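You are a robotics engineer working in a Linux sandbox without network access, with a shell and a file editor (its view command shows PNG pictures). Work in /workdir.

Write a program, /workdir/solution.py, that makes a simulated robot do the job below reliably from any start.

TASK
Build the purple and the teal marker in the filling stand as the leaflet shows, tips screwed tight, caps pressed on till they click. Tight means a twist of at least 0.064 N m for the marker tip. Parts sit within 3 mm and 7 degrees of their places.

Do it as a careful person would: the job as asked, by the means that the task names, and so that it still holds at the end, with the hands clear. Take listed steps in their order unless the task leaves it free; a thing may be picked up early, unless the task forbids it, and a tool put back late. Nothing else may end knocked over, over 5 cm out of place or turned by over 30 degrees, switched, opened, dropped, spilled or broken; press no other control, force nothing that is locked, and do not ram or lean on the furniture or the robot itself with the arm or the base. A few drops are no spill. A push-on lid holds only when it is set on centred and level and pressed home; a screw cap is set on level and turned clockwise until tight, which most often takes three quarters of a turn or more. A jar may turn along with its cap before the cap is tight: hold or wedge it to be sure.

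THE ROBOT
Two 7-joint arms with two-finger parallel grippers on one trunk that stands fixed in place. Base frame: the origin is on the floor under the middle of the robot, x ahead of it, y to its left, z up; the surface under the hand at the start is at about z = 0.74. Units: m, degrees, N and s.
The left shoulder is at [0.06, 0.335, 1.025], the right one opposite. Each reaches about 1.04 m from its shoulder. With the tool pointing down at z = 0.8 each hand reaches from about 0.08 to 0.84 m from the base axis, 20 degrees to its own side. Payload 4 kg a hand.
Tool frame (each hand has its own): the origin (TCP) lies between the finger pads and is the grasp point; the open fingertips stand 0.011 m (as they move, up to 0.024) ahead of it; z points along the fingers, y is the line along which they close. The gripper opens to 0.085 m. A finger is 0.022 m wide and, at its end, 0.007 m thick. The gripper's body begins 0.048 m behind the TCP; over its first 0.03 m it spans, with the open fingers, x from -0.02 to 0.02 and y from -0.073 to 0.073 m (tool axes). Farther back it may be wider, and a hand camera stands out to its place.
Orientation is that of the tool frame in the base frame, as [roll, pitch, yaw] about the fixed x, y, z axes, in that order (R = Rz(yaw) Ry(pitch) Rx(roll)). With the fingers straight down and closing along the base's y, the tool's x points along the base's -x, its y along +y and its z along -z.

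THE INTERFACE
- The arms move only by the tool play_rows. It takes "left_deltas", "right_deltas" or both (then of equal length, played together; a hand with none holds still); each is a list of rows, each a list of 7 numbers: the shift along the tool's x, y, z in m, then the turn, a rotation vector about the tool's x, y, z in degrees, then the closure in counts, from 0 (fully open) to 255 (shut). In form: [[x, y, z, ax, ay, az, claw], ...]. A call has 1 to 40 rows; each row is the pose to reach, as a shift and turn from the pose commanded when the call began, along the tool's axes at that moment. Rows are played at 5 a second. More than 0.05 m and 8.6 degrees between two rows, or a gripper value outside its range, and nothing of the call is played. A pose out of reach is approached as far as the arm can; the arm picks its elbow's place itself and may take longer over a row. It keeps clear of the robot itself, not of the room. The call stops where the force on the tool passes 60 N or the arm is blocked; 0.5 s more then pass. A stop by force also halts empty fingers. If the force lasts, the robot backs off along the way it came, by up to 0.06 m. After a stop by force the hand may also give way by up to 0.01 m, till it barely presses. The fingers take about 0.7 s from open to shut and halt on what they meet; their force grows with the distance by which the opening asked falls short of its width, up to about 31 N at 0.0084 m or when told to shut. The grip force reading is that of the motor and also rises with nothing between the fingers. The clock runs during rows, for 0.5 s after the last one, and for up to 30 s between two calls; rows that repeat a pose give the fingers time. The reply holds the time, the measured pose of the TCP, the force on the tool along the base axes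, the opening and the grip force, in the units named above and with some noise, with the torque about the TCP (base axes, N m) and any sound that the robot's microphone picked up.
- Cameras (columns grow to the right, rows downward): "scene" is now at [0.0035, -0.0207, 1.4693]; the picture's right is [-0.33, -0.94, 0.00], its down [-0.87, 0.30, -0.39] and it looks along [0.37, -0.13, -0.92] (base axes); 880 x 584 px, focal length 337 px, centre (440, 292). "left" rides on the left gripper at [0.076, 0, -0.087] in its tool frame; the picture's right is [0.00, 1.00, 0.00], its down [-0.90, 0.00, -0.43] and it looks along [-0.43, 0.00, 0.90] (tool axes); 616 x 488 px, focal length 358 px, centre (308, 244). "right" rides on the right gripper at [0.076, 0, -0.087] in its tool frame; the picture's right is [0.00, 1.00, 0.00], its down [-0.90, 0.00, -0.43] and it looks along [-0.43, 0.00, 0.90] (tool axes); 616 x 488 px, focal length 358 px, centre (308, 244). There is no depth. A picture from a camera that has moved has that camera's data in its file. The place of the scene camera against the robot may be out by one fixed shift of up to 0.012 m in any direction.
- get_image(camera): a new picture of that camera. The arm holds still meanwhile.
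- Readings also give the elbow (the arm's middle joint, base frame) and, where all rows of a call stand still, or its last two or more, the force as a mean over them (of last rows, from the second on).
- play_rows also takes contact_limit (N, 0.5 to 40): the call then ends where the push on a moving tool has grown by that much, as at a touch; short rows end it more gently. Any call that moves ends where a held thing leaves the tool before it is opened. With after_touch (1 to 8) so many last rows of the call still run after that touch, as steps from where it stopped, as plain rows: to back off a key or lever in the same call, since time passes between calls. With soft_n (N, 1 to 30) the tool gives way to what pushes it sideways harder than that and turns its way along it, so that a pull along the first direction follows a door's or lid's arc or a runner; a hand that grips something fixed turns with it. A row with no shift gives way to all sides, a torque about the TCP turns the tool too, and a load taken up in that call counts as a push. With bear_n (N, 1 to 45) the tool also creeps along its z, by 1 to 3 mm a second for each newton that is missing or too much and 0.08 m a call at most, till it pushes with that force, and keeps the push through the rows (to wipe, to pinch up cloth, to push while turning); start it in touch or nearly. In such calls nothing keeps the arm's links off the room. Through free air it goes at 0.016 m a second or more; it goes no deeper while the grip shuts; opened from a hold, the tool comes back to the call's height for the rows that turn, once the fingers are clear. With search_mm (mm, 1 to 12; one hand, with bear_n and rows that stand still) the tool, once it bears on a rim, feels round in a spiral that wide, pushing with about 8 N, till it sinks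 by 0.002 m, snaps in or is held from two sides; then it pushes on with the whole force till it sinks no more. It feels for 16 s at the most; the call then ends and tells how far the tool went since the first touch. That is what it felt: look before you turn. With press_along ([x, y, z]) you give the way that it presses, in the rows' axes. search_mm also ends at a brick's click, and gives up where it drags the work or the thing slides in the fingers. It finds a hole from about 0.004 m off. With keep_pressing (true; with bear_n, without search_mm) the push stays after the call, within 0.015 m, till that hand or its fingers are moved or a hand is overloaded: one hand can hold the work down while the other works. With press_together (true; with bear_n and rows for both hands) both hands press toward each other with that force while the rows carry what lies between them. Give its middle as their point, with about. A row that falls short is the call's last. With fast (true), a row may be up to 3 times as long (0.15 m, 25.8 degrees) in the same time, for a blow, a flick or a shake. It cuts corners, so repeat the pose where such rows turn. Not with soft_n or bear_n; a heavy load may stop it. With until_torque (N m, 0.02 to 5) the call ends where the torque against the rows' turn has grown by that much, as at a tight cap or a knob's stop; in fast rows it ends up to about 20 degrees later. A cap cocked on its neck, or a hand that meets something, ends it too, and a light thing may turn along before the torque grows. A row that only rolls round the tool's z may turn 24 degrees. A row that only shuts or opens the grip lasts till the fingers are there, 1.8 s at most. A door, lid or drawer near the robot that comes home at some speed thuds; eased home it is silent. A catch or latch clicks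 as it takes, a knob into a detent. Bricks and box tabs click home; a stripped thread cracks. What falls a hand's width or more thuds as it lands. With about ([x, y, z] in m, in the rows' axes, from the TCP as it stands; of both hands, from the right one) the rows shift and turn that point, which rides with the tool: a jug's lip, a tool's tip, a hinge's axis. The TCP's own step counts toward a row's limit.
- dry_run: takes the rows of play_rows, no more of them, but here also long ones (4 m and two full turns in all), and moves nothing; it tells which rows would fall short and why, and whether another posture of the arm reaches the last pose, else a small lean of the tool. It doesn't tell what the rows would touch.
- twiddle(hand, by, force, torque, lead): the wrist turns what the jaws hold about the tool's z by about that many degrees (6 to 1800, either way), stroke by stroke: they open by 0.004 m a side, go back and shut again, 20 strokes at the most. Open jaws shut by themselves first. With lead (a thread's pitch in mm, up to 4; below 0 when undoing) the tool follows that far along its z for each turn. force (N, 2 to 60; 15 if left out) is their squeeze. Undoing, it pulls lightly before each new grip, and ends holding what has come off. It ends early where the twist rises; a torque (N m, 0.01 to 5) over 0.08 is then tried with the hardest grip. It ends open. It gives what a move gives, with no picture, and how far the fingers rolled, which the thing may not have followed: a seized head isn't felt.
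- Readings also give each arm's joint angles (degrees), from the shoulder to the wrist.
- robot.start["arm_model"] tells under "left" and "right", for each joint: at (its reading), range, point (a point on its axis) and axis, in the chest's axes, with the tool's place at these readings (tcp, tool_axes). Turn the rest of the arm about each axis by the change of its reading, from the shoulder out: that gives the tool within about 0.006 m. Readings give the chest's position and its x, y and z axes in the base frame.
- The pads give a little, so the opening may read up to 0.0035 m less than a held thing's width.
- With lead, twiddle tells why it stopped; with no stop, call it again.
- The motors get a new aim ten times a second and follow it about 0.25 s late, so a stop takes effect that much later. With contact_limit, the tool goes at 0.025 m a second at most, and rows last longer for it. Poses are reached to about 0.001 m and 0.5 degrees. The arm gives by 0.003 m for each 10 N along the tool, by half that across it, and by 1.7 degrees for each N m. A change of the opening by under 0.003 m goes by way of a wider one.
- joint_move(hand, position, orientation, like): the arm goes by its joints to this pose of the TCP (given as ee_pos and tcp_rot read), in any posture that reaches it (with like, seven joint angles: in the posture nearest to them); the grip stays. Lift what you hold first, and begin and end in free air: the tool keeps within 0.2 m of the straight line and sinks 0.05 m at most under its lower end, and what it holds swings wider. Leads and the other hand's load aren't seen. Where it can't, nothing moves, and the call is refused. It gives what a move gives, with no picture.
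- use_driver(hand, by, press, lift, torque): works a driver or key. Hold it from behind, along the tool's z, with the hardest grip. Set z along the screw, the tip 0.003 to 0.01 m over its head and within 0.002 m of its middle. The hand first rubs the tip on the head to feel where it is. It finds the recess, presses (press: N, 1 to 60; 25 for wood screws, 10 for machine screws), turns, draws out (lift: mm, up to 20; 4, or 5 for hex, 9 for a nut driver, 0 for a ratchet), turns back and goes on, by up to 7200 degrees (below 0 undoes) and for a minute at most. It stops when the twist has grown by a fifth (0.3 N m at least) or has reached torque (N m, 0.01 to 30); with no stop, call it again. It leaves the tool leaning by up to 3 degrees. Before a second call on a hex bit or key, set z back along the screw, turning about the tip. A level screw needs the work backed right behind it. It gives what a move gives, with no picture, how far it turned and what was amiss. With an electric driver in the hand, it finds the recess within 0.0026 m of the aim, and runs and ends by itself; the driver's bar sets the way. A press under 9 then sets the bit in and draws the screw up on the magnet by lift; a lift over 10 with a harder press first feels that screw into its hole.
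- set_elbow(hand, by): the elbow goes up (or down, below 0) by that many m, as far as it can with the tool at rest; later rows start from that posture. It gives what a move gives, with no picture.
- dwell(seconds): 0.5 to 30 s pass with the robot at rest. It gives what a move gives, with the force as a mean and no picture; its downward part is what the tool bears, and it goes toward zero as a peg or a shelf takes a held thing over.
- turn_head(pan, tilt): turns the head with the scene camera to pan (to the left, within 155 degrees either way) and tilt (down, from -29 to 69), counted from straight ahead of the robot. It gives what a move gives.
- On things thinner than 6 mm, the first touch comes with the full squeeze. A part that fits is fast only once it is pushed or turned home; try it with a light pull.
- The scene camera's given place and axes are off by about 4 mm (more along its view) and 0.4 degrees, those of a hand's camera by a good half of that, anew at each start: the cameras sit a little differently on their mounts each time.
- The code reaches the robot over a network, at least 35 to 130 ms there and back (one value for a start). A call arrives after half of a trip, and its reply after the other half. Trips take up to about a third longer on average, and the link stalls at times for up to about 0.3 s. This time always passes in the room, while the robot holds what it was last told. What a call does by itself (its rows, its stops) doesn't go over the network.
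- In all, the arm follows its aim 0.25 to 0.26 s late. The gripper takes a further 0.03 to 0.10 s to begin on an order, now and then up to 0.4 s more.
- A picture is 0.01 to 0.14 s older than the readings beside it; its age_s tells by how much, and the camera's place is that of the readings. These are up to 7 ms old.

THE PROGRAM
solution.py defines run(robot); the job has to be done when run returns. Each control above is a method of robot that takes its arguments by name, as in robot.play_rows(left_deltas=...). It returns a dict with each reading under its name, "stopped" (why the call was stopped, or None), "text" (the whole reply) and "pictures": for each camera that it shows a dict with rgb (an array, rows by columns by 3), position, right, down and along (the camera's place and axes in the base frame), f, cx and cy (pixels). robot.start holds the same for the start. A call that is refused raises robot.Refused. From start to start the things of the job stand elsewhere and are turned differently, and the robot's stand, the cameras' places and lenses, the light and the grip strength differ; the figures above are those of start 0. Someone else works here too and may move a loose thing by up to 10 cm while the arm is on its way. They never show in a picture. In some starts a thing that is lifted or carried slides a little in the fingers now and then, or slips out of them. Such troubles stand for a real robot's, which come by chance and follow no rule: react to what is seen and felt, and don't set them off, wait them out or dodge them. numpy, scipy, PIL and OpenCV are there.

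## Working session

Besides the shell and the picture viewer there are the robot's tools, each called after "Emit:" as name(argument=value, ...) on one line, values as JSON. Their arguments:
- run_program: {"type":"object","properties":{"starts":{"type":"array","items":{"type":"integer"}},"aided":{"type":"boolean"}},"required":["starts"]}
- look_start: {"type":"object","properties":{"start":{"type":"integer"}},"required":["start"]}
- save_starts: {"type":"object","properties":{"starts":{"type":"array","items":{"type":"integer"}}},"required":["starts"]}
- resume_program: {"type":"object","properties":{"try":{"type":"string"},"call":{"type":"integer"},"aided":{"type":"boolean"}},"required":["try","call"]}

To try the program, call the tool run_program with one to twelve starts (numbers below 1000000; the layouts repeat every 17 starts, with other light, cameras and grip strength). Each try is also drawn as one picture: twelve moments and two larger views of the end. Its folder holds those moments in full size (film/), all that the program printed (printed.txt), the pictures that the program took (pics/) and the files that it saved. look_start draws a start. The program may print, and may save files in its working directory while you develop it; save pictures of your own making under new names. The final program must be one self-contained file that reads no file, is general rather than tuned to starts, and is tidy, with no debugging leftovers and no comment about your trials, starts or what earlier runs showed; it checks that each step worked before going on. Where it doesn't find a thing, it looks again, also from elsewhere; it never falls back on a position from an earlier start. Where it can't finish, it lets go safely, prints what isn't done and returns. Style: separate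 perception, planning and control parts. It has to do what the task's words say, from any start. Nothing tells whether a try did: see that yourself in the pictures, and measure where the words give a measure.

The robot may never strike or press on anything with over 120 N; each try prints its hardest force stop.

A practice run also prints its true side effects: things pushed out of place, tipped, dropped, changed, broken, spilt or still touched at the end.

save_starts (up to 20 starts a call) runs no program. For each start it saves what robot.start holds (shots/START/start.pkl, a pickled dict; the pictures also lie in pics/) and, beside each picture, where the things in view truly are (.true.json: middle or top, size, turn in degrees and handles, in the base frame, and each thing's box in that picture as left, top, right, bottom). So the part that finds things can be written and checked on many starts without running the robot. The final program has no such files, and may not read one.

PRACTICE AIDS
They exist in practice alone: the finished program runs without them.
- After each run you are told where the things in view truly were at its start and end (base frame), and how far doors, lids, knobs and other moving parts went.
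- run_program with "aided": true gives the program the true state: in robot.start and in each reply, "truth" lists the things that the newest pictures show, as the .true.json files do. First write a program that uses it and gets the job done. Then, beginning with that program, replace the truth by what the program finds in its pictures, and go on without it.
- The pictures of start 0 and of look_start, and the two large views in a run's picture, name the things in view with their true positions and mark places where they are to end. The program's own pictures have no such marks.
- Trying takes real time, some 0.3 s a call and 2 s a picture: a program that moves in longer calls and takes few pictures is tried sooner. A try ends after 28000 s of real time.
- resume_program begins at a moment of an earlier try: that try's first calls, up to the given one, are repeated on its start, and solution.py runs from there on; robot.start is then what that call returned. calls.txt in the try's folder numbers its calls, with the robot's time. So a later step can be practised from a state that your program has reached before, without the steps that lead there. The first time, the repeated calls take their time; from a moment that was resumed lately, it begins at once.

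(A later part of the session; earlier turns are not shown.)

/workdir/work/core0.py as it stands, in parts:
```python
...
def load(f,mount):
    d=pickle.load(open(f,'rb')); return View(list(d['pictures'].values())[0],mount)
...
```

View /workdir/work/a.png

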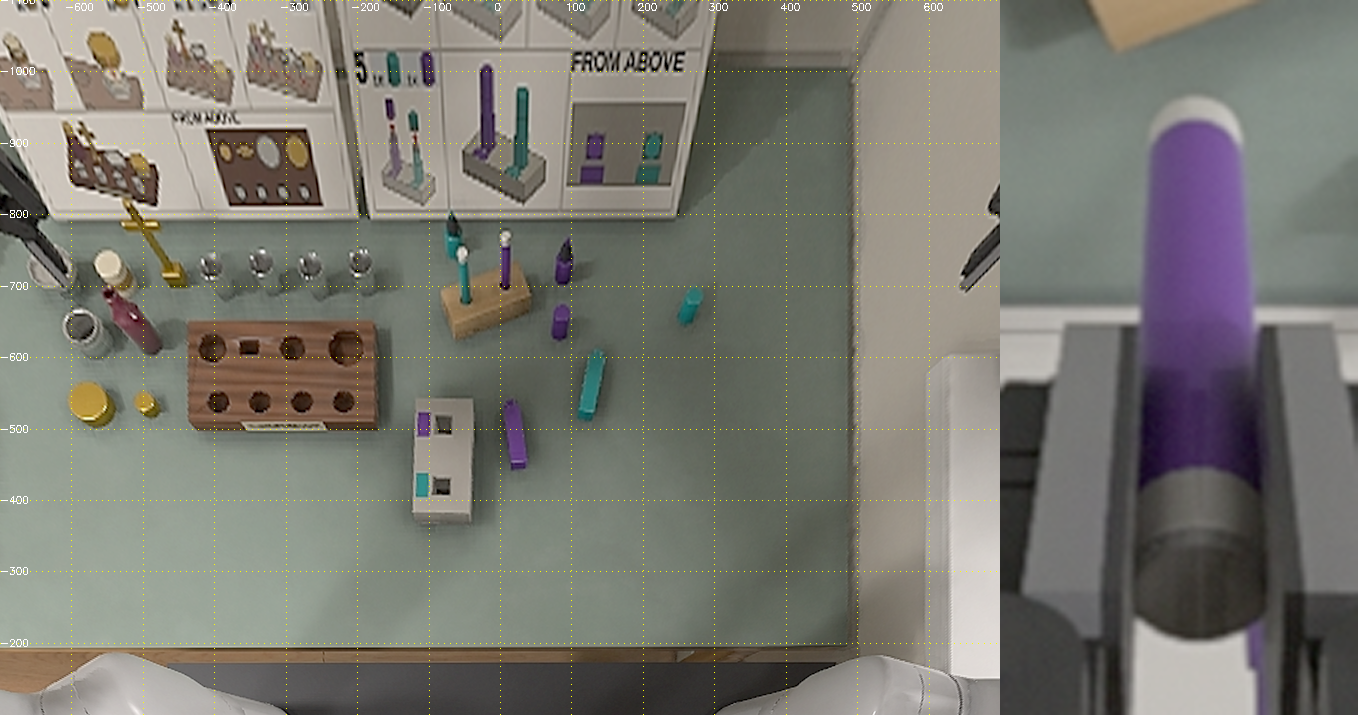

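```bash
cd /workdir; ls; ls work runs shots/0 shots/0/pics
```

```text
pics
runs
shots
solution.py
src
start0
work
runs:
002_start0
003_start0
004_start0
005_start0
006_start0
007_start0
008_start0
009_start0
010_start0
011_start0

shots/0:
pics
start.pkl

shots/0/pics:
000_left.json
000_left.png
000_left.true.json
000_right.json
000_right.png
000_right.true.json
000_scene.json
000_scene.png
000_scene.true.json

work:
a.png
b.png
base.py
c.png
core0.py
d.png
leaf0.png
mont.py
mount0.npy
pr.sh
sc0.png
sc1.png
sc2.png
t1.py
t2.py
t3.py
vis.py
```

```bash
cd /workdir; cat work/base.py; echo ------; cat work/core0.py; echo ------; cat work/vis.py; echo -----; cat work/mont.py; cat work/pr.sh
```

```text
import numpy as np, cv2, pickle
from scipy.spatial.transform import Rotation as Rot
def unit(v):
    v=np.asarray(v,float); return v/np.linalg.norm(v)
def frame(z, x):
    z=unit(z); x=np.asarray(x,float); x=unit(x-z*(x@z)); return np.column_stack([x,np.cross(z,x),z])
def down(yaw=0, tilt=0):
    return Rot.from_euler('z',yaw,degrees=True).as_matrix()@Rot.from_euler('y',-tilt,degrees=True).as_matrix()@np.diag([-1.,1,-1])
class H:
    def __init__(s,robot):
        s.r=robot; s.last=robot.start; s.claw={'left':0,'right':0}; s.cmd={h:s.pose(h) for h in ('left','right')}
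    def pose(s,h):
        return np.array(s.last[h+'_ee_pos']),Rot.from_euler('xyz',s.last[h+'_tcp_rot'],degrees=True).as_matrix()
    def call(s,name,**k):
        s.last=getattr(s.r,name)(**k); return s.last
    def move(s,h,p=None,R=None,claw=None,step=0.03,ang=7,hold=0,**k):
        p0,R0=s.cmd[h]
        p=p0 if p is None else np.array(p,float); R=R0 if R is None else R
        if claw is not None: s.claw[h]=claw
        d=R0.T@(p-p0); rv=Rot.from_matrix(R0.T@R).as_rotvec(degrees=True)
        n=int(max(1,np.ceil(np.linalg.norm(d)/step),np.ceil(np.linalg.norm(rv)/ang)))
        assert n+hold<=40,n
        rows=[[*map(float,d*i/n),*map(float,rv*i/n),s.claw[h]] for i in range(1,n+1)]
        rows+=[rows[-1]]*hold
        r=s.call('play_rows',**{h+'_deltas':rows},**k)
        p1,R1=s.pose(h); s.cmd[h]=(p,R) if not r['stopped'] and 'out of reach' not in r['text'] and 'bear_n' not in k else (p1,R1)
        print('move',h,'t',r['time'],'p',p1,'err mm',np.round((p1-p)*1e3,1),'deg',np.round(Rot.from_matrix(R1@R.T).as_rotvec(degrees=True),2),'F',r[h+'_contact_force'],'M',r[h+'_moment'],'open',r[h+'_opening'],r[h+'_gripper_force'],'J',r[h+'_joint angles'],r['stopped'])
        extra=[l for l in r['text'].split('\n') if not l.startswith(('left_','right_','time','chest','head pan','left joints allow','right joints allow'))]
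        if extra: print('    >>',extra)
        return r
    def shot(s,c,name):
        r=s.r.get_image(camera=c); p=r['pictures'][c]
        cv2.imwrite(name+'.png',p['rgb'][:,:,::-1])
        pickle.dump({k:v for k,v in r.items()},open(name+'.pkl','wb'))
        return r
    def look(s,h,target,dist,yaw=0,pitch=90):
        "camera looks at the target along a ray that is pitch under the horizon"
        R=down(yaw,90-pitch-25.5)
        along=R@np.array([-0.431,0,0.902])
        return s.move(h,np.array(target)-along*dist-R@np.array([0.076,0,-0.087]),R)

    def rel(s,h,d,**k):
        return s.move(h,s.cmd[h][0]+d,**k)
    def settle(s,h,p,R):
        for i in range(2):
            p1,R1=s.pose(h); pc,Rc=s.cmd[h]
            s.move(h,pc+p-p1,R@R1.T@Rc,hold=1)
    def show(s,r):
        s.last=r; print(' | '.join(l for l in r['text'].split('\n') if not l.startswith(('left_','chest','head pan','left joints','right_elbow'))), 'STOP',r['stopped'])
        s.cmd['right']=s.pose('right')
        return r
def claw(w): return float(np.clip((0.0853-w)/0.0853*255,0,255))
def ry(a): return Rot.from_euler('y',a,degrees=True).as_matrix()
def rz(a): return Rot.from_euler('z',a,degrees=True).as_matrix()
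UP=np.array([0,0,1.])
------
import numpy as np, cv2, pickle
from scipy.spatial.transform import Rotation as Rot
from scipy.optimize import least_squares
BIAS=[0.0]
def rotm(v): return cv2.Rodrigues(np.asarray(v,float))[0]
def hue_score(rgb,colour):
    r,g,b=rgb[...,0],rgb[...,1],rgb[...,2]
    top=rgb.max(-1)+10
    if colour=='teal': return (np.minimum(g,1.1*b)-r)/top
    return (np.minimum(b,1.6*r)-g-np.maximum(r-b,0))/top
class View:
    def __init__(s,p,mount):
        s.rgb=p['rgb'].astype(np.float32); s.p0=np.array(p['position']); s.A0=np.column_stack([p['right'],p['down'],p['along']])
        s.f=p['f']; s.c=np.array([p['cx'],p['cy']])-0.5; s.mount=mount
    def pose(s):
        return s.p0+s.A0@s.mount[:3], s.A0@rotm(s.mount[3:6])
    def project(s,X):
        p,A=s.pose(); L=(X-p)@A; n=L[...,:2]/L[...,2:]
        if len(s.mount)>6: n=n*(1+s.mount[6]+s.mount[7]*(n**2).sum(-1,keepdims=True))
        return s.c+s.f*n
    def sample(s,q):
        q=q.astype(np.float32); return cv2.remap(s.rgb,q[...,0],q[...,1],cv2.INTER_LINEAR,borderMode=cv2.BORDER_REPLICATE)
def outline(view,W,step=2.5):
    q=view.project(W); idx=cv2.convexHull(q.astype(np.float32),returnPoints=False)[:,0]
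    a=q[idx]; b=np.roll(a,-1,0); L=np.linalg.norm(b-a,axis=1); cum=np.r_[0,np.cumsum(L)]
    s=np.arange(step/2,cum[-1],step); k=np.searchsorted(cum,s)-1; t=(s-cum[k])/L[k]
    d=(b-a)[k]/L[k,None]; n=np.c_[d[:,1],-d[:,0]]
    if np.mean(np.sum(n*(a[k]-a.mean(0)),1))<0: n=-n
    return idx[k],np.roll(idx,-1)[k],t,n,a
def find_edges(view,q,n,colour,reach):
    s=np.arange(-reach-3,reach+3.01,0.5)
    prof=view.sample(q[:,None]+s[None,:,None]*n[:,None]); h=hue_score(prof,colour)
    step=np.clip(h[:,:-12],0,.6)+np.clip(h[:,2:-10],0,.6)-np.clip(h[:,12:],0,.6)-np.clip(h[:,10:-2],0,.6)
    step=step+ (np.clip(h[:,4:-8],0,.6)-np.clip(h[:,8:-4],0,.6))
    k=np.argmax(step-0.15*np.abs(s[6:-6])/reach,1); i=np.arange(len(q))
    win=prof[i[:,None],k[:,None]+np.arange(13)]; hw=h[i[:,None],k[:,None]+np.arange(13)]
    cin=win[:,:3].mean(1); cout=win[:,-3:].mean(1)
    ok=(hw[:,:3].mean(1)>0.33)&(hw[:,-3:].mean(1)<0.27)&(step[i,k]>0.6)
    d=cin-cout; al=np.einsum('nkc,nc->nk',win-cout[:,None],d)/(np.sum(d*d,1)[:,None]+1e-6)
    off=(np.clip(al[:,2:11],-.1,1.1).sum(1)-4.5)*0.5
    return s[k+6]+off,ok
def fit(views,build,x0,reaches=(10,5,3,3),prior=None,show=None):
    "build(x)->list of (world points, colour, keep) ; may set mounts"
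    x=np.array(x0,float)
    for reach in reaches:
        obs=[]; pieces=build(x)
        for v in views:
            outs=[outline(v,W) for W,_ in pieces]
            for j,(W,col) in enumerate(pieces):
                if col is None: continue
                i0,i1,t,n,_=outs[j]; X=W[i0]+t[:,None]*(W[i1]-W[i0]); q=v.project(X)
                e,ok=find_edges(v,q,n,col,reach)
                for m,o in enumerate(outs):
                    if m!=j: ok&=np.array([cv2.pointPolygonTest(o[4].astype(np.float32),tuple(map(float,p)),True)<-1.5 for p in q])
                obs.append((v,j,i0[ok],i1[ok],t[ok],n[ok],(q+e[:,None]*n)[ok]))
        def res(x):
            P=build(x); r=[np.sum((v.project(P[j][0][i0]+t[:,None]*(P[j][0][i1]-P[j][0][i0]))-e)*n,1)-BIAS[0] for v,j,i0,i1,t,n,e in obs]
            if prior: r.append(prior(x))
            return np.concatenate(r)
        sol=least_squares(res,x,loss='soft_l1' if reach>3 else 'cauchy',f_scale=0.5,x_scale='jac'); x=sol.x
    r=res(x); J=sol.jac; sd=np.sqrt(np.diag(np.linalg.pinv(J.T@J)))*0.5
    print('n',len(r),'med',np.median(np.abs(r)).round(3),'mean',np.median(r).round(3))
    if show:
        tiles=[]
        for v in views:
            P=build(x); qs=np.vstack([v.project(W) for W,_ in P]); c=(qs.min(0)+qs.max(0))/2; h=max(np.ptp(qs,axis=0))/2+8; sc=500/(2*h)
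            M=np.array([[sc,0,250-c[0]*sc],[0,sc,250-c[1]*sc]]); im=cv2.warpAffine((255*(v.rgb[:,:,::-1]/255)**0.6).astype(np.uint8),M,(500,500),flags=cv2.INTER_CUBIC)
            for W,_ in P:
                a=outline(v,W)[4]*sc+M[:,2]; cv2.polylines(im,[(a*16).astype(np.int32)],True,(0,255,255),1,cv2.LINE_AA,4)
            for o in obs:
                if o[0] is v:
                    for p in o[6]*sc+M[:,2]: cv2.circle(im,tuple(int(round(u)) for u in p),1,(0,0,255),-1)
            tiles.append(im)
        while len(tiles)%3: tiles.append(tiles[0]*0)
        cv2.imwrite(show,np.vstack([np.hstack(tiles[i:i+3]) for i in range(0,len(tiles),3)]))
    return x,sd
def load(f,mount):
    d=pickle.load(open(f,'rb')); return View(list(d['pictures'].values())[0],mount)
def rz(a): return rotm([0,0,a])
def rect(cx,cy,w,h,z=0): return np.array([[cx+i*w/2,cy+j*h/2,z] for i in(-1,1) for j in(-1,1)])
def lathe(prof,n=48):
    a=np.arange(n)*2*np.pi/n; return np.array([[r*np.cos(t),r*np.sin(t),z] for r,z in prof for t in a])
------
import numpy as np, cv2, pickle
def load(f,c=None):
    d=pickle.load(open(f,'rb')); P=d['pictures']; return P[c] if c else list(P.values())[0]
def proj(p,X):
    X=np.asarray(X,float)-p['position']; z=X@p['along']
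    return np.stack([p['cx']+p['f']*(X@p['right'])/z,p['cy']+p['f']*(X@p['down'])/z],-1)
def rect(p,o,u,v,ur,vr,res=0.0002,grid=0.005):
    us=np.arange(ur[0],ur[1],res); vs=np.arange(vr[0],vr[1],res)
    U,V=np.meshgrid(us,vs); X=np.array(o)+U[...,None]*np.array(u)+V[...,None]*np.array(v)
    q=(proj(p,X)-0.5).astype(np.float32)
    im=cv2.remap(np.ascontiguousarray(p['rgb'][:,:,::-1]),q[...,0],q[...,1],cv2.INTER_CUBIC)
    im=(255*(im/255.)**0.7).astype(np.uint8)
    for a in np.arange(np.ceil(ur[0]/grid)*grid,ur[1],grid):
        x=int(round((a-ur[0])/res)); im[::6,min(x,im.shape[1]-1)]=(0,255,255); cv2.putText(im,'%d'%round(a*1e3),(x-6,10),0,0.33,(255,255,255))
    for a in np.arange(np.ceil(vr[0]/grid)*grid,vr[1],grid):
        y=int(round((a-vr[0])/res)); im[min(y,im.shape[0]-1),::6]=(0,255,255); cv2.putText(im,'%d'%round(a*1e3),(0,y+3),0,0.33,(255,255,255))
    return im
-----
import sys
from PIL import Image
# mont.py out cols scale [crop l,t,r,b|-] files...
out=sys.argv[1]; cols=int(sys.argv[2]); sc=float(sys.argv[3]); crop=sys.argv[4]
ims=[Image.open(f).convert('RGB') for f in sys.argv[5:]]
if crop!='-': ims=[i.crop(tuple(map(int,crop.split(',')))) for i in ims]
ims=[i.resize((int(i.width*sc),int(i.height*sc)),Image.BICUBIC) for i in ims]
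w=max(i.width for i in ims); h=max(i.height for i in ims)
W=Image.new('RGB',(w*cols,h*((len(ims)+cols-1)//cols)))
for k,i in enumerate(ims): W.paste(i,((k%cols)*w,(k//cols)*h))
W.save(out)
sed 's/move right//; s/right_//g; s/| joint angles: \[[^]]*\]//; s/ J \[[^]]*\]//; s/| right joints allow[^]]*\]//; s/contact_force/F/; s/gripper_force/gf/' $1/printed.txt | cut -c1-${2:-220}
```

```bash
cd /workdir; cat work/t1.py; echo ------; cat work/t2.py; echo -----; cat solution.py | tail -60
```

```text
from core0 import *
np.set_printoptions(precision=3,suppress=True,linewidth=150)
R='../runs/003_start0/'
mount=np.zeros(6)
names=[R+f'cal{k}.pkl' for k in range(8)]+['../runs/002_start0/stand.pkl','../runs/002_start0/stand2.pkl',R+'sur1.pkl']
V=[load(n,mount) for n in names]
def build(x):
    mount[:]=x[8:]; BIAS[0]=x[7]; T=lambda P:P@rz(x[3]).T+x[:3]
    return [(T(rect(-x[4],-.0255,x[5],x[6])),'purple'),(T(rect(x[4],-.0255,x[5],x[6])),'teal')]
x,sd=fit(V,build,[.428,.077,.778,np.radians(178),.04,.032,.017,0]+[0]*6)
print(x*1e3); print(sd*1e3)
def build(x):
    mount[:]=x[5:]; BIAS[0]=x[4]; T=lambda P:P@rz(x[3]).T+x[:3]
    return [(T(rect(-.04,-.0255,.032,.017)),'purple'),(T(rect(.04,-.0255,.032,.017)),'teal')]
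x,sd=fit(V,build,[.428,.077,.778,np.radians(178),0]+[0]*6)
print(x*1e3); print(sd*1e3)
np.save('mount0.npy',x[5:])
for v in V:
    def b2(y):
        T=lambda P:P@rz(y[3]).T+y[:3]
        return [(T(rect(-.04,-.0255,.032,.017)),'purple'),(T(rect(.04,-.0255,.032,.017)),'teal')]
    y,sd=fit([v],lambda y:b2([y[0],y[1],x[2],y[2]]),x[[0,1,3]],(3,3)); print((y-x[[0,1,3]])*1e3)
------
from core0 import *
np.set_printoptions(precision=2,suppress=True,linewidth=150)
R='../runs/003_start0/'; R2='../runs/002_start0/'
mount=np.load('mount0.npy'); BIAS[0]=0.3
V=[load(n,mount) for n in [R+f'bar{k}.pkl' for k in range(4)]+[R2+'barrel.pkl',R2+'barrel2.pkl']]
def build(x):
    w,L,rn,Ln=x[4:8]
    A=rz(x[3])@rotm([0,np.pi/2,0]); T=lambda P:P@A.T+x[:3]
    return [(T(np.vstack([rect(0,0,w-.002,w-.002,0),rect(0,0,w,w,.001),rect(0,0,w,w,L)])),'teal'),(T(lathe([(rn,L),(rn,Ln)])),'teal')]
a=np.radians(-12)
x,sd=fit(V,build,[.54-.043*np.cos(a),-.123-.043*np.sin(a),.7505,a,.021,.076,.008,.086],show='a.png'); print(x*1e3,sd*1e3)
V=[load(n,mount) for n in [R+f'up{k}.pkl' for k in (0,1,2,3)]+[R2+'tip.pkl',R2+'tip2.pkl']]
def build(x):
    r,h=x[2:4]
    return [(lathe([(r,0),(r,h-.001),(r-.001,h)])+[x[0],x[1],.74],'purple')]
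x,sd=fit(V,build,[.619,-.081,.0115,.033]); print(x*1e3,sd*1e3)
def build(x):
    r,h=x[2:4]; o=np.array([x[0],x[1],.74])
    return [(lathe([(r,0),(r,h-.001),(r-.001,h)])+o,'purple'),(lathe([(.0095,h),(.0085,h+.008),(.0045,.046)])+o,None),(lathe([(.003,.046),(.003,.055)])+o,None)]
V=[load(n,mount) for n in [R+f'up{k}.pkl' for k in (0,1,3,4)]+[R2+'tip.pkl',R2+'tip2.pkl']]
x,sd=fit(V,build,[.696,-.086,.012,.026],show='b.png'); print(x*1e3,sd*1e3)
def build(x):
    r=x[4]; o=np.array([x[0],x[1],.746]); A=rotm([x[2],x[3],0])
    return [(lathe([(r,0.022),(r,.080)])@A.T+o,'purple'),(lathe([(.006,.080),(.006,.088)])@A.T+o,None)]
V=[load(n,mount) for n in [R+f'up{k}.pkl' for k in (4,5)]+[R2+'tip.pkl',R2+'tip2.pkl',R2+'cart.pkl',R+'sur1.pkl']]
x,sd=fit(V,build,[.66,-.006,0,0,.006],show='c.png'); print(x*1e3,sd*1e3)
-----
class H:
    def __init__(s,robot):
        s.r=robot; s.last=robot.start; s.claw={'left':0,'right':0}; s.cmd={h:s.pose(h) for h in ('left','right')}
    def pose(s,h):
        return np.array(s.last[h+'_ee_pos']),Rot.from_euler('xyz',s.last[h+'_tcp_rot'],degrees=True).as_matrix()
    def call(s,name,**k):
        s.last=getattr(s.r,name)(**k); return s.last
    def move(s,h,p=None,R=None,claw=None,step=0.03,ang=7,hold=0,**k):
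        p0,R0=s.cmd[h]
        p=p0 if p is None else np.array(p,float); R=R0 if R is None else R
        if claw is not None: s.claw[h]=claw
        d=R0.T@(p-p0); rv=Rot.from_matrix(R0.T@R).as_rotvec(degrees=True)
        n=int(max(1,np.ceil(np.linalg.norm(d)/step),np.ceil(np.linalg.norm(rv)/ang)))
        assert n+hold<=40,n
        rows=[[*map(float,d*i/n),*map(float,rv*i/n),s.claw[h]] for i in range(1,n+1)]
        rows+=[rows[-1]]*hold
        r=s.call('play_rows',**{h+'_deltas':rows},**k)
        p1,R1=s.pose(h); s.cmd[h]=(p,R) if not r['stopped'] and 'out of reach' not in r['text'] and 'bear_n' not in k else (p1,R1)
        print('move',h,'t',r['time'],'p',p1,'err mm',np.round((p1-p)*1e3,1),'deg',np.round(Rot.from_matrix(R1@R.T).as_rotvec(degrees=True),2),'F',r[h+'_contact_force'],'M',r[h+'_moment'],'open',r[h+'_opening'],r[h+'_gripper_force'],'J',r[h+'_joint angles'],r['stopped'])
        extra=[l for l in r['text'].split('\n') if not l.startswith(('left_','right_','time','chest','head pan','left joints allow','right joints allow'))]
        if extra: print('    >>',extra)
        return r
    def shot(s,c,name):
        r=s.r.get_image(camera=c); p=r['pictures'][c]
        cv2.imwrite(name+'.png',p['rgb'][:,:,::-1])
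        pickle.dump({k:v for k,v in r.items()},open(name+'.pkl','wb'))
        return r
    def look(s,h,target,dist,yaw=0,pitch=90):
        "camera looks at the target along a ray that is pitch under the horizon"
        R=down(yaw,90-pitch-25.5)
        along=R@np.array([-0.431,0,0.902])
        return s.move(h,np.array(target)-along*dist-R@np.array([0.076,0,-0.087]),R)

    def rel(s,h,d,**k):
        return s.move(h,s.cmd[h][0]+d,**k)
    def settle(s,h,p,R):
        for i in range(2):
            p1,R1=s.pose(h); pc,Rc=s.cmd[h]
            s.move(h,pc+p-p1,R@R1.T@Rc,hold=1)
    def show(s,r):
        s.last=r; print(' | '.join(l for l in r['text'].split('\n') if not l.startswith(('left_','chest','head pan','left joints','right_elbow'))), 'STOP',r['stopped'])
        s.cmd['right']=s.pose('right')
        return r
def claw(w): return float(np.clip((0.0853-w)/0.0853*255,0,255))
def ry(a): return Rot.from_euler('y',a,degrees=True).as_matrix()
def rz(a): return Rot.from_euler('z',a,degrees=True).as_matrix()
UP=np.array([0,0,1.])
import time
def run(robot):
    b=H(robot); h='right'; b.claw[h]=255
    print(b.last['right_tcp_rot'],b.last['right_ee_pos'])
    b.move(h,*b.cmd[h],claw=claw(0.04),hold=1)
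    p,R=b.cmd[h]
    b.move(h,p+[0,0,0.04],hold=1); b.shot(h,'rest')
    b.move(h,p+[0,0,0.002],rz(-40)@R,hold=1)
    for i in range(3):
        t=time.time()
        r=b.show(robot.twiddle(hand=h,by=1200,torque=0.12,lead=2.0,force=15))
        print(time.time()-t,[(t['name'],t['centre'],t['yaw']) for t in r['truth'] if t['name'] in ('filling stand','marker barrel','marker tip') and abs(t['centre'][0]-.45)<.04])
    b.show(robot.set_elbow(hand=h,by=0.3)); print(b.last['right_elbow'])
```

View /workdir/start0/pics/000_scene.png

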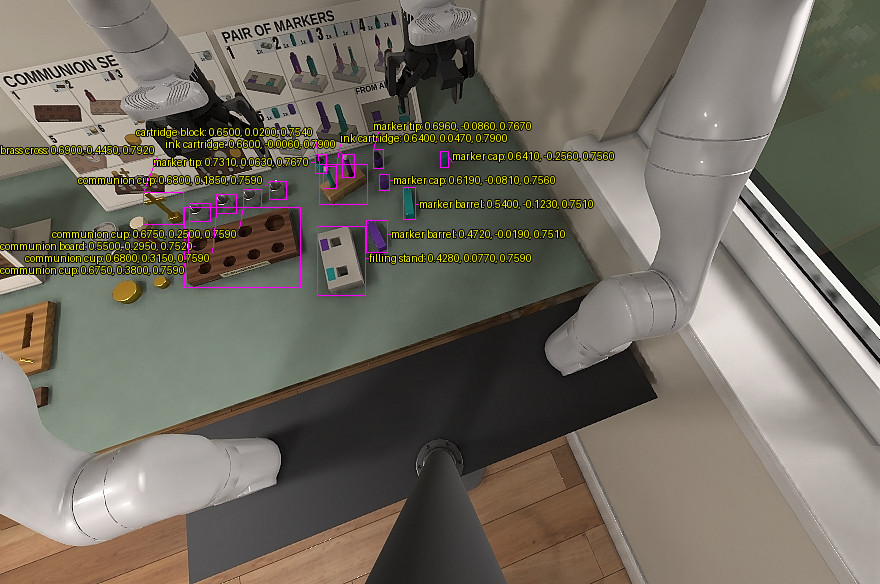

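```bash
cd /workdir; cat shots/0/pics/000_scene.true.json | python3 -c "
import json,sys
d=json.load(sys.stdin)
for t in (d if isinstance(d,list) else d.get('things',d)): print(t)
"; python3 - <<'E'
import pickle
s=pickle.load(open('shots/0/start.pkl','rb'))
print(s.keys()); print(s['arm_model']); print(s['text'])
E
python3 work/mont.py work/a.png 3 1 - runs/003_start0/sur0.png runs/003_start0/sur1.png runs/003_start0/sur2.png runs/003_start0/cal0.png runs/003_start0/up0.png runs/003_start0/bar0.png
```

```text
{'name': 'filling stand', 'centre': [0.428, 0.077, 0.759], 'size': [0.15, 0.075, 0.038], 'yaw': 178.0, 'tilt': 0, 'foot_top_z': [0.74, 0.778], 'box': [317, 226, 365, 295]}
{'name': 'marker barrel', 'centre': [0.472, -0.019, 0.751], 'size': [0.021, 0.021, 0.086], 'yaw': -82.0, 'tilt': 90, 'foot_top_z': [0.74, 0.761], 'box': [366, 220, 387, 252]}
{'name': 'ink cartridge', 'centre': [0.66, -0.006, 0.79], 'size': [0.012, 0.012, 0.088], 'yaw': -69.0, 'tilt': 0, 'foot_top_z': [0.746, 0.834], 'box': [342, 154, 354, 177]}
{'name': 'marker barrel', 'centre': [0.54, -0.123, 0.751], 'size': [0.021, 0.021, 0.086], 'yaw': -102.0, 'tilt': 90, 'foot_top_z': [0.74, 0.761], 'box': [403, 187, 415, 219]}
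{'name': 'ink cartridge', 'centre': [0.64, 0.047, 0.79], 'size': [0.012, 0.012, 0.088], 'yaw': -69.0, 'tilt': 0, 'foot_top_z': [0.746, 0.834], 'box': [323, 166, 336, 188]}
{'name': 'marker tip', 'centre': [0.696, -0.086, 0.767], 'size': [0.024, 0.024, 0.055], 'yaw': -105.0, 'tilt': 0, 'foot_top_z': [0.74, 0.795], 'box': [373, 149, 383, 168]}
{'name': 'marker cap', 'centre': [0.619, -0.081, 0.756], 'size': [0.023, 0.023, 0.033], 'yaw': -79.0, 'tilt': 0, 'foot_top_z': [0.74, 0.773], 'box': [379, 174, 389, 190]}
{'name': 'marker tip', 'centre': [0.731, 0.063, 0.767], 'size': [0.024, 0.024, 0.055], 'yaw': 117.0, 'tilt': 0, 'foot_top_z': [0.74, 0.795], 'box': [315, 154, 326, 173]}
{'name': 'marker cap', 'centre': [0.641, -0.256, 0.756], 'size': [0.023, 0.023, 0.033], 'yaw': 163.0, 'tilt': 0, 'foot_top_z': [0.74, 0.773], 'box': [440, 151, 448, 167]}
{'name': 'communion board', 'centre': [0.55, 0.295, 0.752], 'size': [0.25, 0.135, 0.024], 'yaw': -90.0, 'tilt': 0, 'foot_top_z': [0.74, 0.764], 'box': [184, 207, 300, 287]}
{'name': 'communion cup', 'centre': [0.68, 0.185, 0.759], 'size': [0.032, 0.031, 0.038], 'yaw': -90.0, 'tilt': 0, 'foot_top_z': [0.74, 0.778], 'box': [269, 181, 286, 199]}
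{'name': 'communion cup', 'centre': [0.675, 0.25, 0.759], 'size': [0.032, 0.031, 0.038], 'yaw': -90.0, 'tilt': 0, 'foot_top_z': [0.74, 0.778], 'box': [243, 189, 261, 207]}
{'name': 'cartridge block', 'centre': [0.65, 0.02, 0.754], 'size': [0.11, 0.05, 0.028], 'yaw': -69.0, 'tilt': 0, 'foot_top_z': [0.74, 0.768], 'box': [319, 164, 367, 204]}
{'name': 'communion cup', 'centre': [0.68, 0.315, 0.759], 'size': [0.032, 0.031, 0.038], 'yaw': -90.0, 'tilt': 0, 'foot_top_z': [0.74, 0.778], 'box': [216, 194, 236, 213]}
{'name': 'communion cup', 'centre': [0.675, 0.38, 0.759], 'size': [0.032, 0.031, 0.038], 'yaw': -90.0, 'tilt': 0, 'foot_top_z': [0.74, 0.778], 'box': [189, 203, 210, 221]}
{'name': 'brass cross', 'centre': [0.69, 0.445, 0.792], 'size': [0.044, 0.018, 0.105], 'yaw': -90.0, 'tilt': 0, 'foot_top_z': [0.74, 0.845], 'box': [143, 192, 183, 224]}
dict_keys(['stopped', 'text', 'time', 'left_ee_pos', 'left_tcp_rot', 'left_contact_force', 'left_moment', 'left_opening', 'left_gripper_force', 'left_joint angles', 'left_elbow', 'right_ee_pos', 'right_tcp_rot', 'right_contact_force', 'right_moment', 'right_opening', 'right_gripper_force', 'right_joint angles', 'right_elbow', 'chest position', 'chest axes', 'head pan, tilt', 'pictures', 'arm_model'])
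{'left': {'at': [-0.57, 28.19, -32.33, 77.4, 14.97, 78.47, 148.38], 'range': [[-175.0, 175.0], [-126.0, 126.0], [-175.0, 175.0], [2.0, 145.0], [-175.0, 175.0], [-117.0, 117.0], [-175.0, 175.0]], 'point': [[0.06, 0.33, -0.1284], [0.0599, 0.3354, 0.0], [0.1593, 0.3427, 0.1854], [0.2557, 0.3383, 0.3725], [0.4268, 0.2258, 0.333], [0.5151, 0.1713, 0.3121], [0.5155, 0.1709, 0.1446]], 'axis': [[0.0, 0.0, -1.0], [-0.0099, 1.0, 0.0], [0.4724, 0.0047, 0.8814], [0.463, 0.8496, -0.2526], [0.835, -0.5137, -0.1972], [0.5241, 0.8517, 0.0006], [0.0027, -0.0009, -1.0]], 'slides': [False, False, False, False, False, False, False], 'tcp': [0.5159, 0.1708, 0.0026], 'tool_axes': [[-1.0, -0.0003, -0.0027], [-0.0003, 1.0, -0.0009], [0.0027, -0.0009, -1.0]]}, 'right': {'at': [-9.38, 30.05, -46.52, 76.27, 21.49, 82.55, 144.07], 'range': [[-175.0, 175.0], [-126.0, 126.0], [-175.0, 175.0], [2.0, 145.0], [-175.0, 175.0], [-117.0, 117.0], [-175.0, 175.0]], 'point': [[0.06, -0.33, -0.1284], [0.0591, -0.3353, 0.0], [0.162, -0.3588, 0.1821], [0.2628, -0.371, 0.3665], [0.4269, -0.2447, 0.3419], [0.5118, -0.1829, 0.3282], [0.5118, -0.1827, 0.1607]], 'axis': [[0.0, 0.0, 1.0], [0.163, 0.9866, 0.0], [-0.4941, 0.0816, -0.8656], [-0.5076, 0.7812, 0.3634], [-0.8029, -0.5819, 0.1293], [-0.5868, 0.8097, 0.0001], [-0.0002, -0.0003, 1.0]], 'slides': [False, False, False, False, False, False, False], 'tcp': [0.5118, -0.1827, 0.0187], 'tool_axes': [[-1.0, 0.0, -0.0002], [0.0, 1.0, 0.0003], [0.0002, 0.0003, -1.0]]}}
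time: 0.0
left_ee_pos: [0.5158, 0.1707, 1.0273]
left_tcp_rot: [-179.9, 0.2, -180.0]
left_contact_force: [-0.2, 0.3, -0.8]
left_moment: [0.01, 0.0, -0.02]
left_opening: 0.0852
left_gripper_force: 0.1
left_joint angles: [-0.6, 28.2, -32.3, 77.4, 15.0, 78.5, 148.4]
left_elbow: [0.256, 0.3382, 1.3962]
right_ee_pos: [0.512, -0.1826, 1.0436]
right_tcp_rot: [180.0, 0.0, 180.0]
right_contact_force: [0.7, -0.3, -0.2]
right_moment: [0.02, 0.01, 0.0]
right_opening: 0.0853
right_gripper_force: 0.2
right_joint angles: [-9.4, 30.1, -46.5, 76.3, 21.5, 82.6, 144.1]
right_elbow: [0.2657, -0.3703, 1.3912]
chest position: [0.0001, 0.0001, 1.0247]
chest axes: [[1.0, 0.0, 0.0], [0.0, 1.0, 0.0], [0.0, 0.0, 1.0]]
head pan, tilt: [-19.2, 67.2]
```

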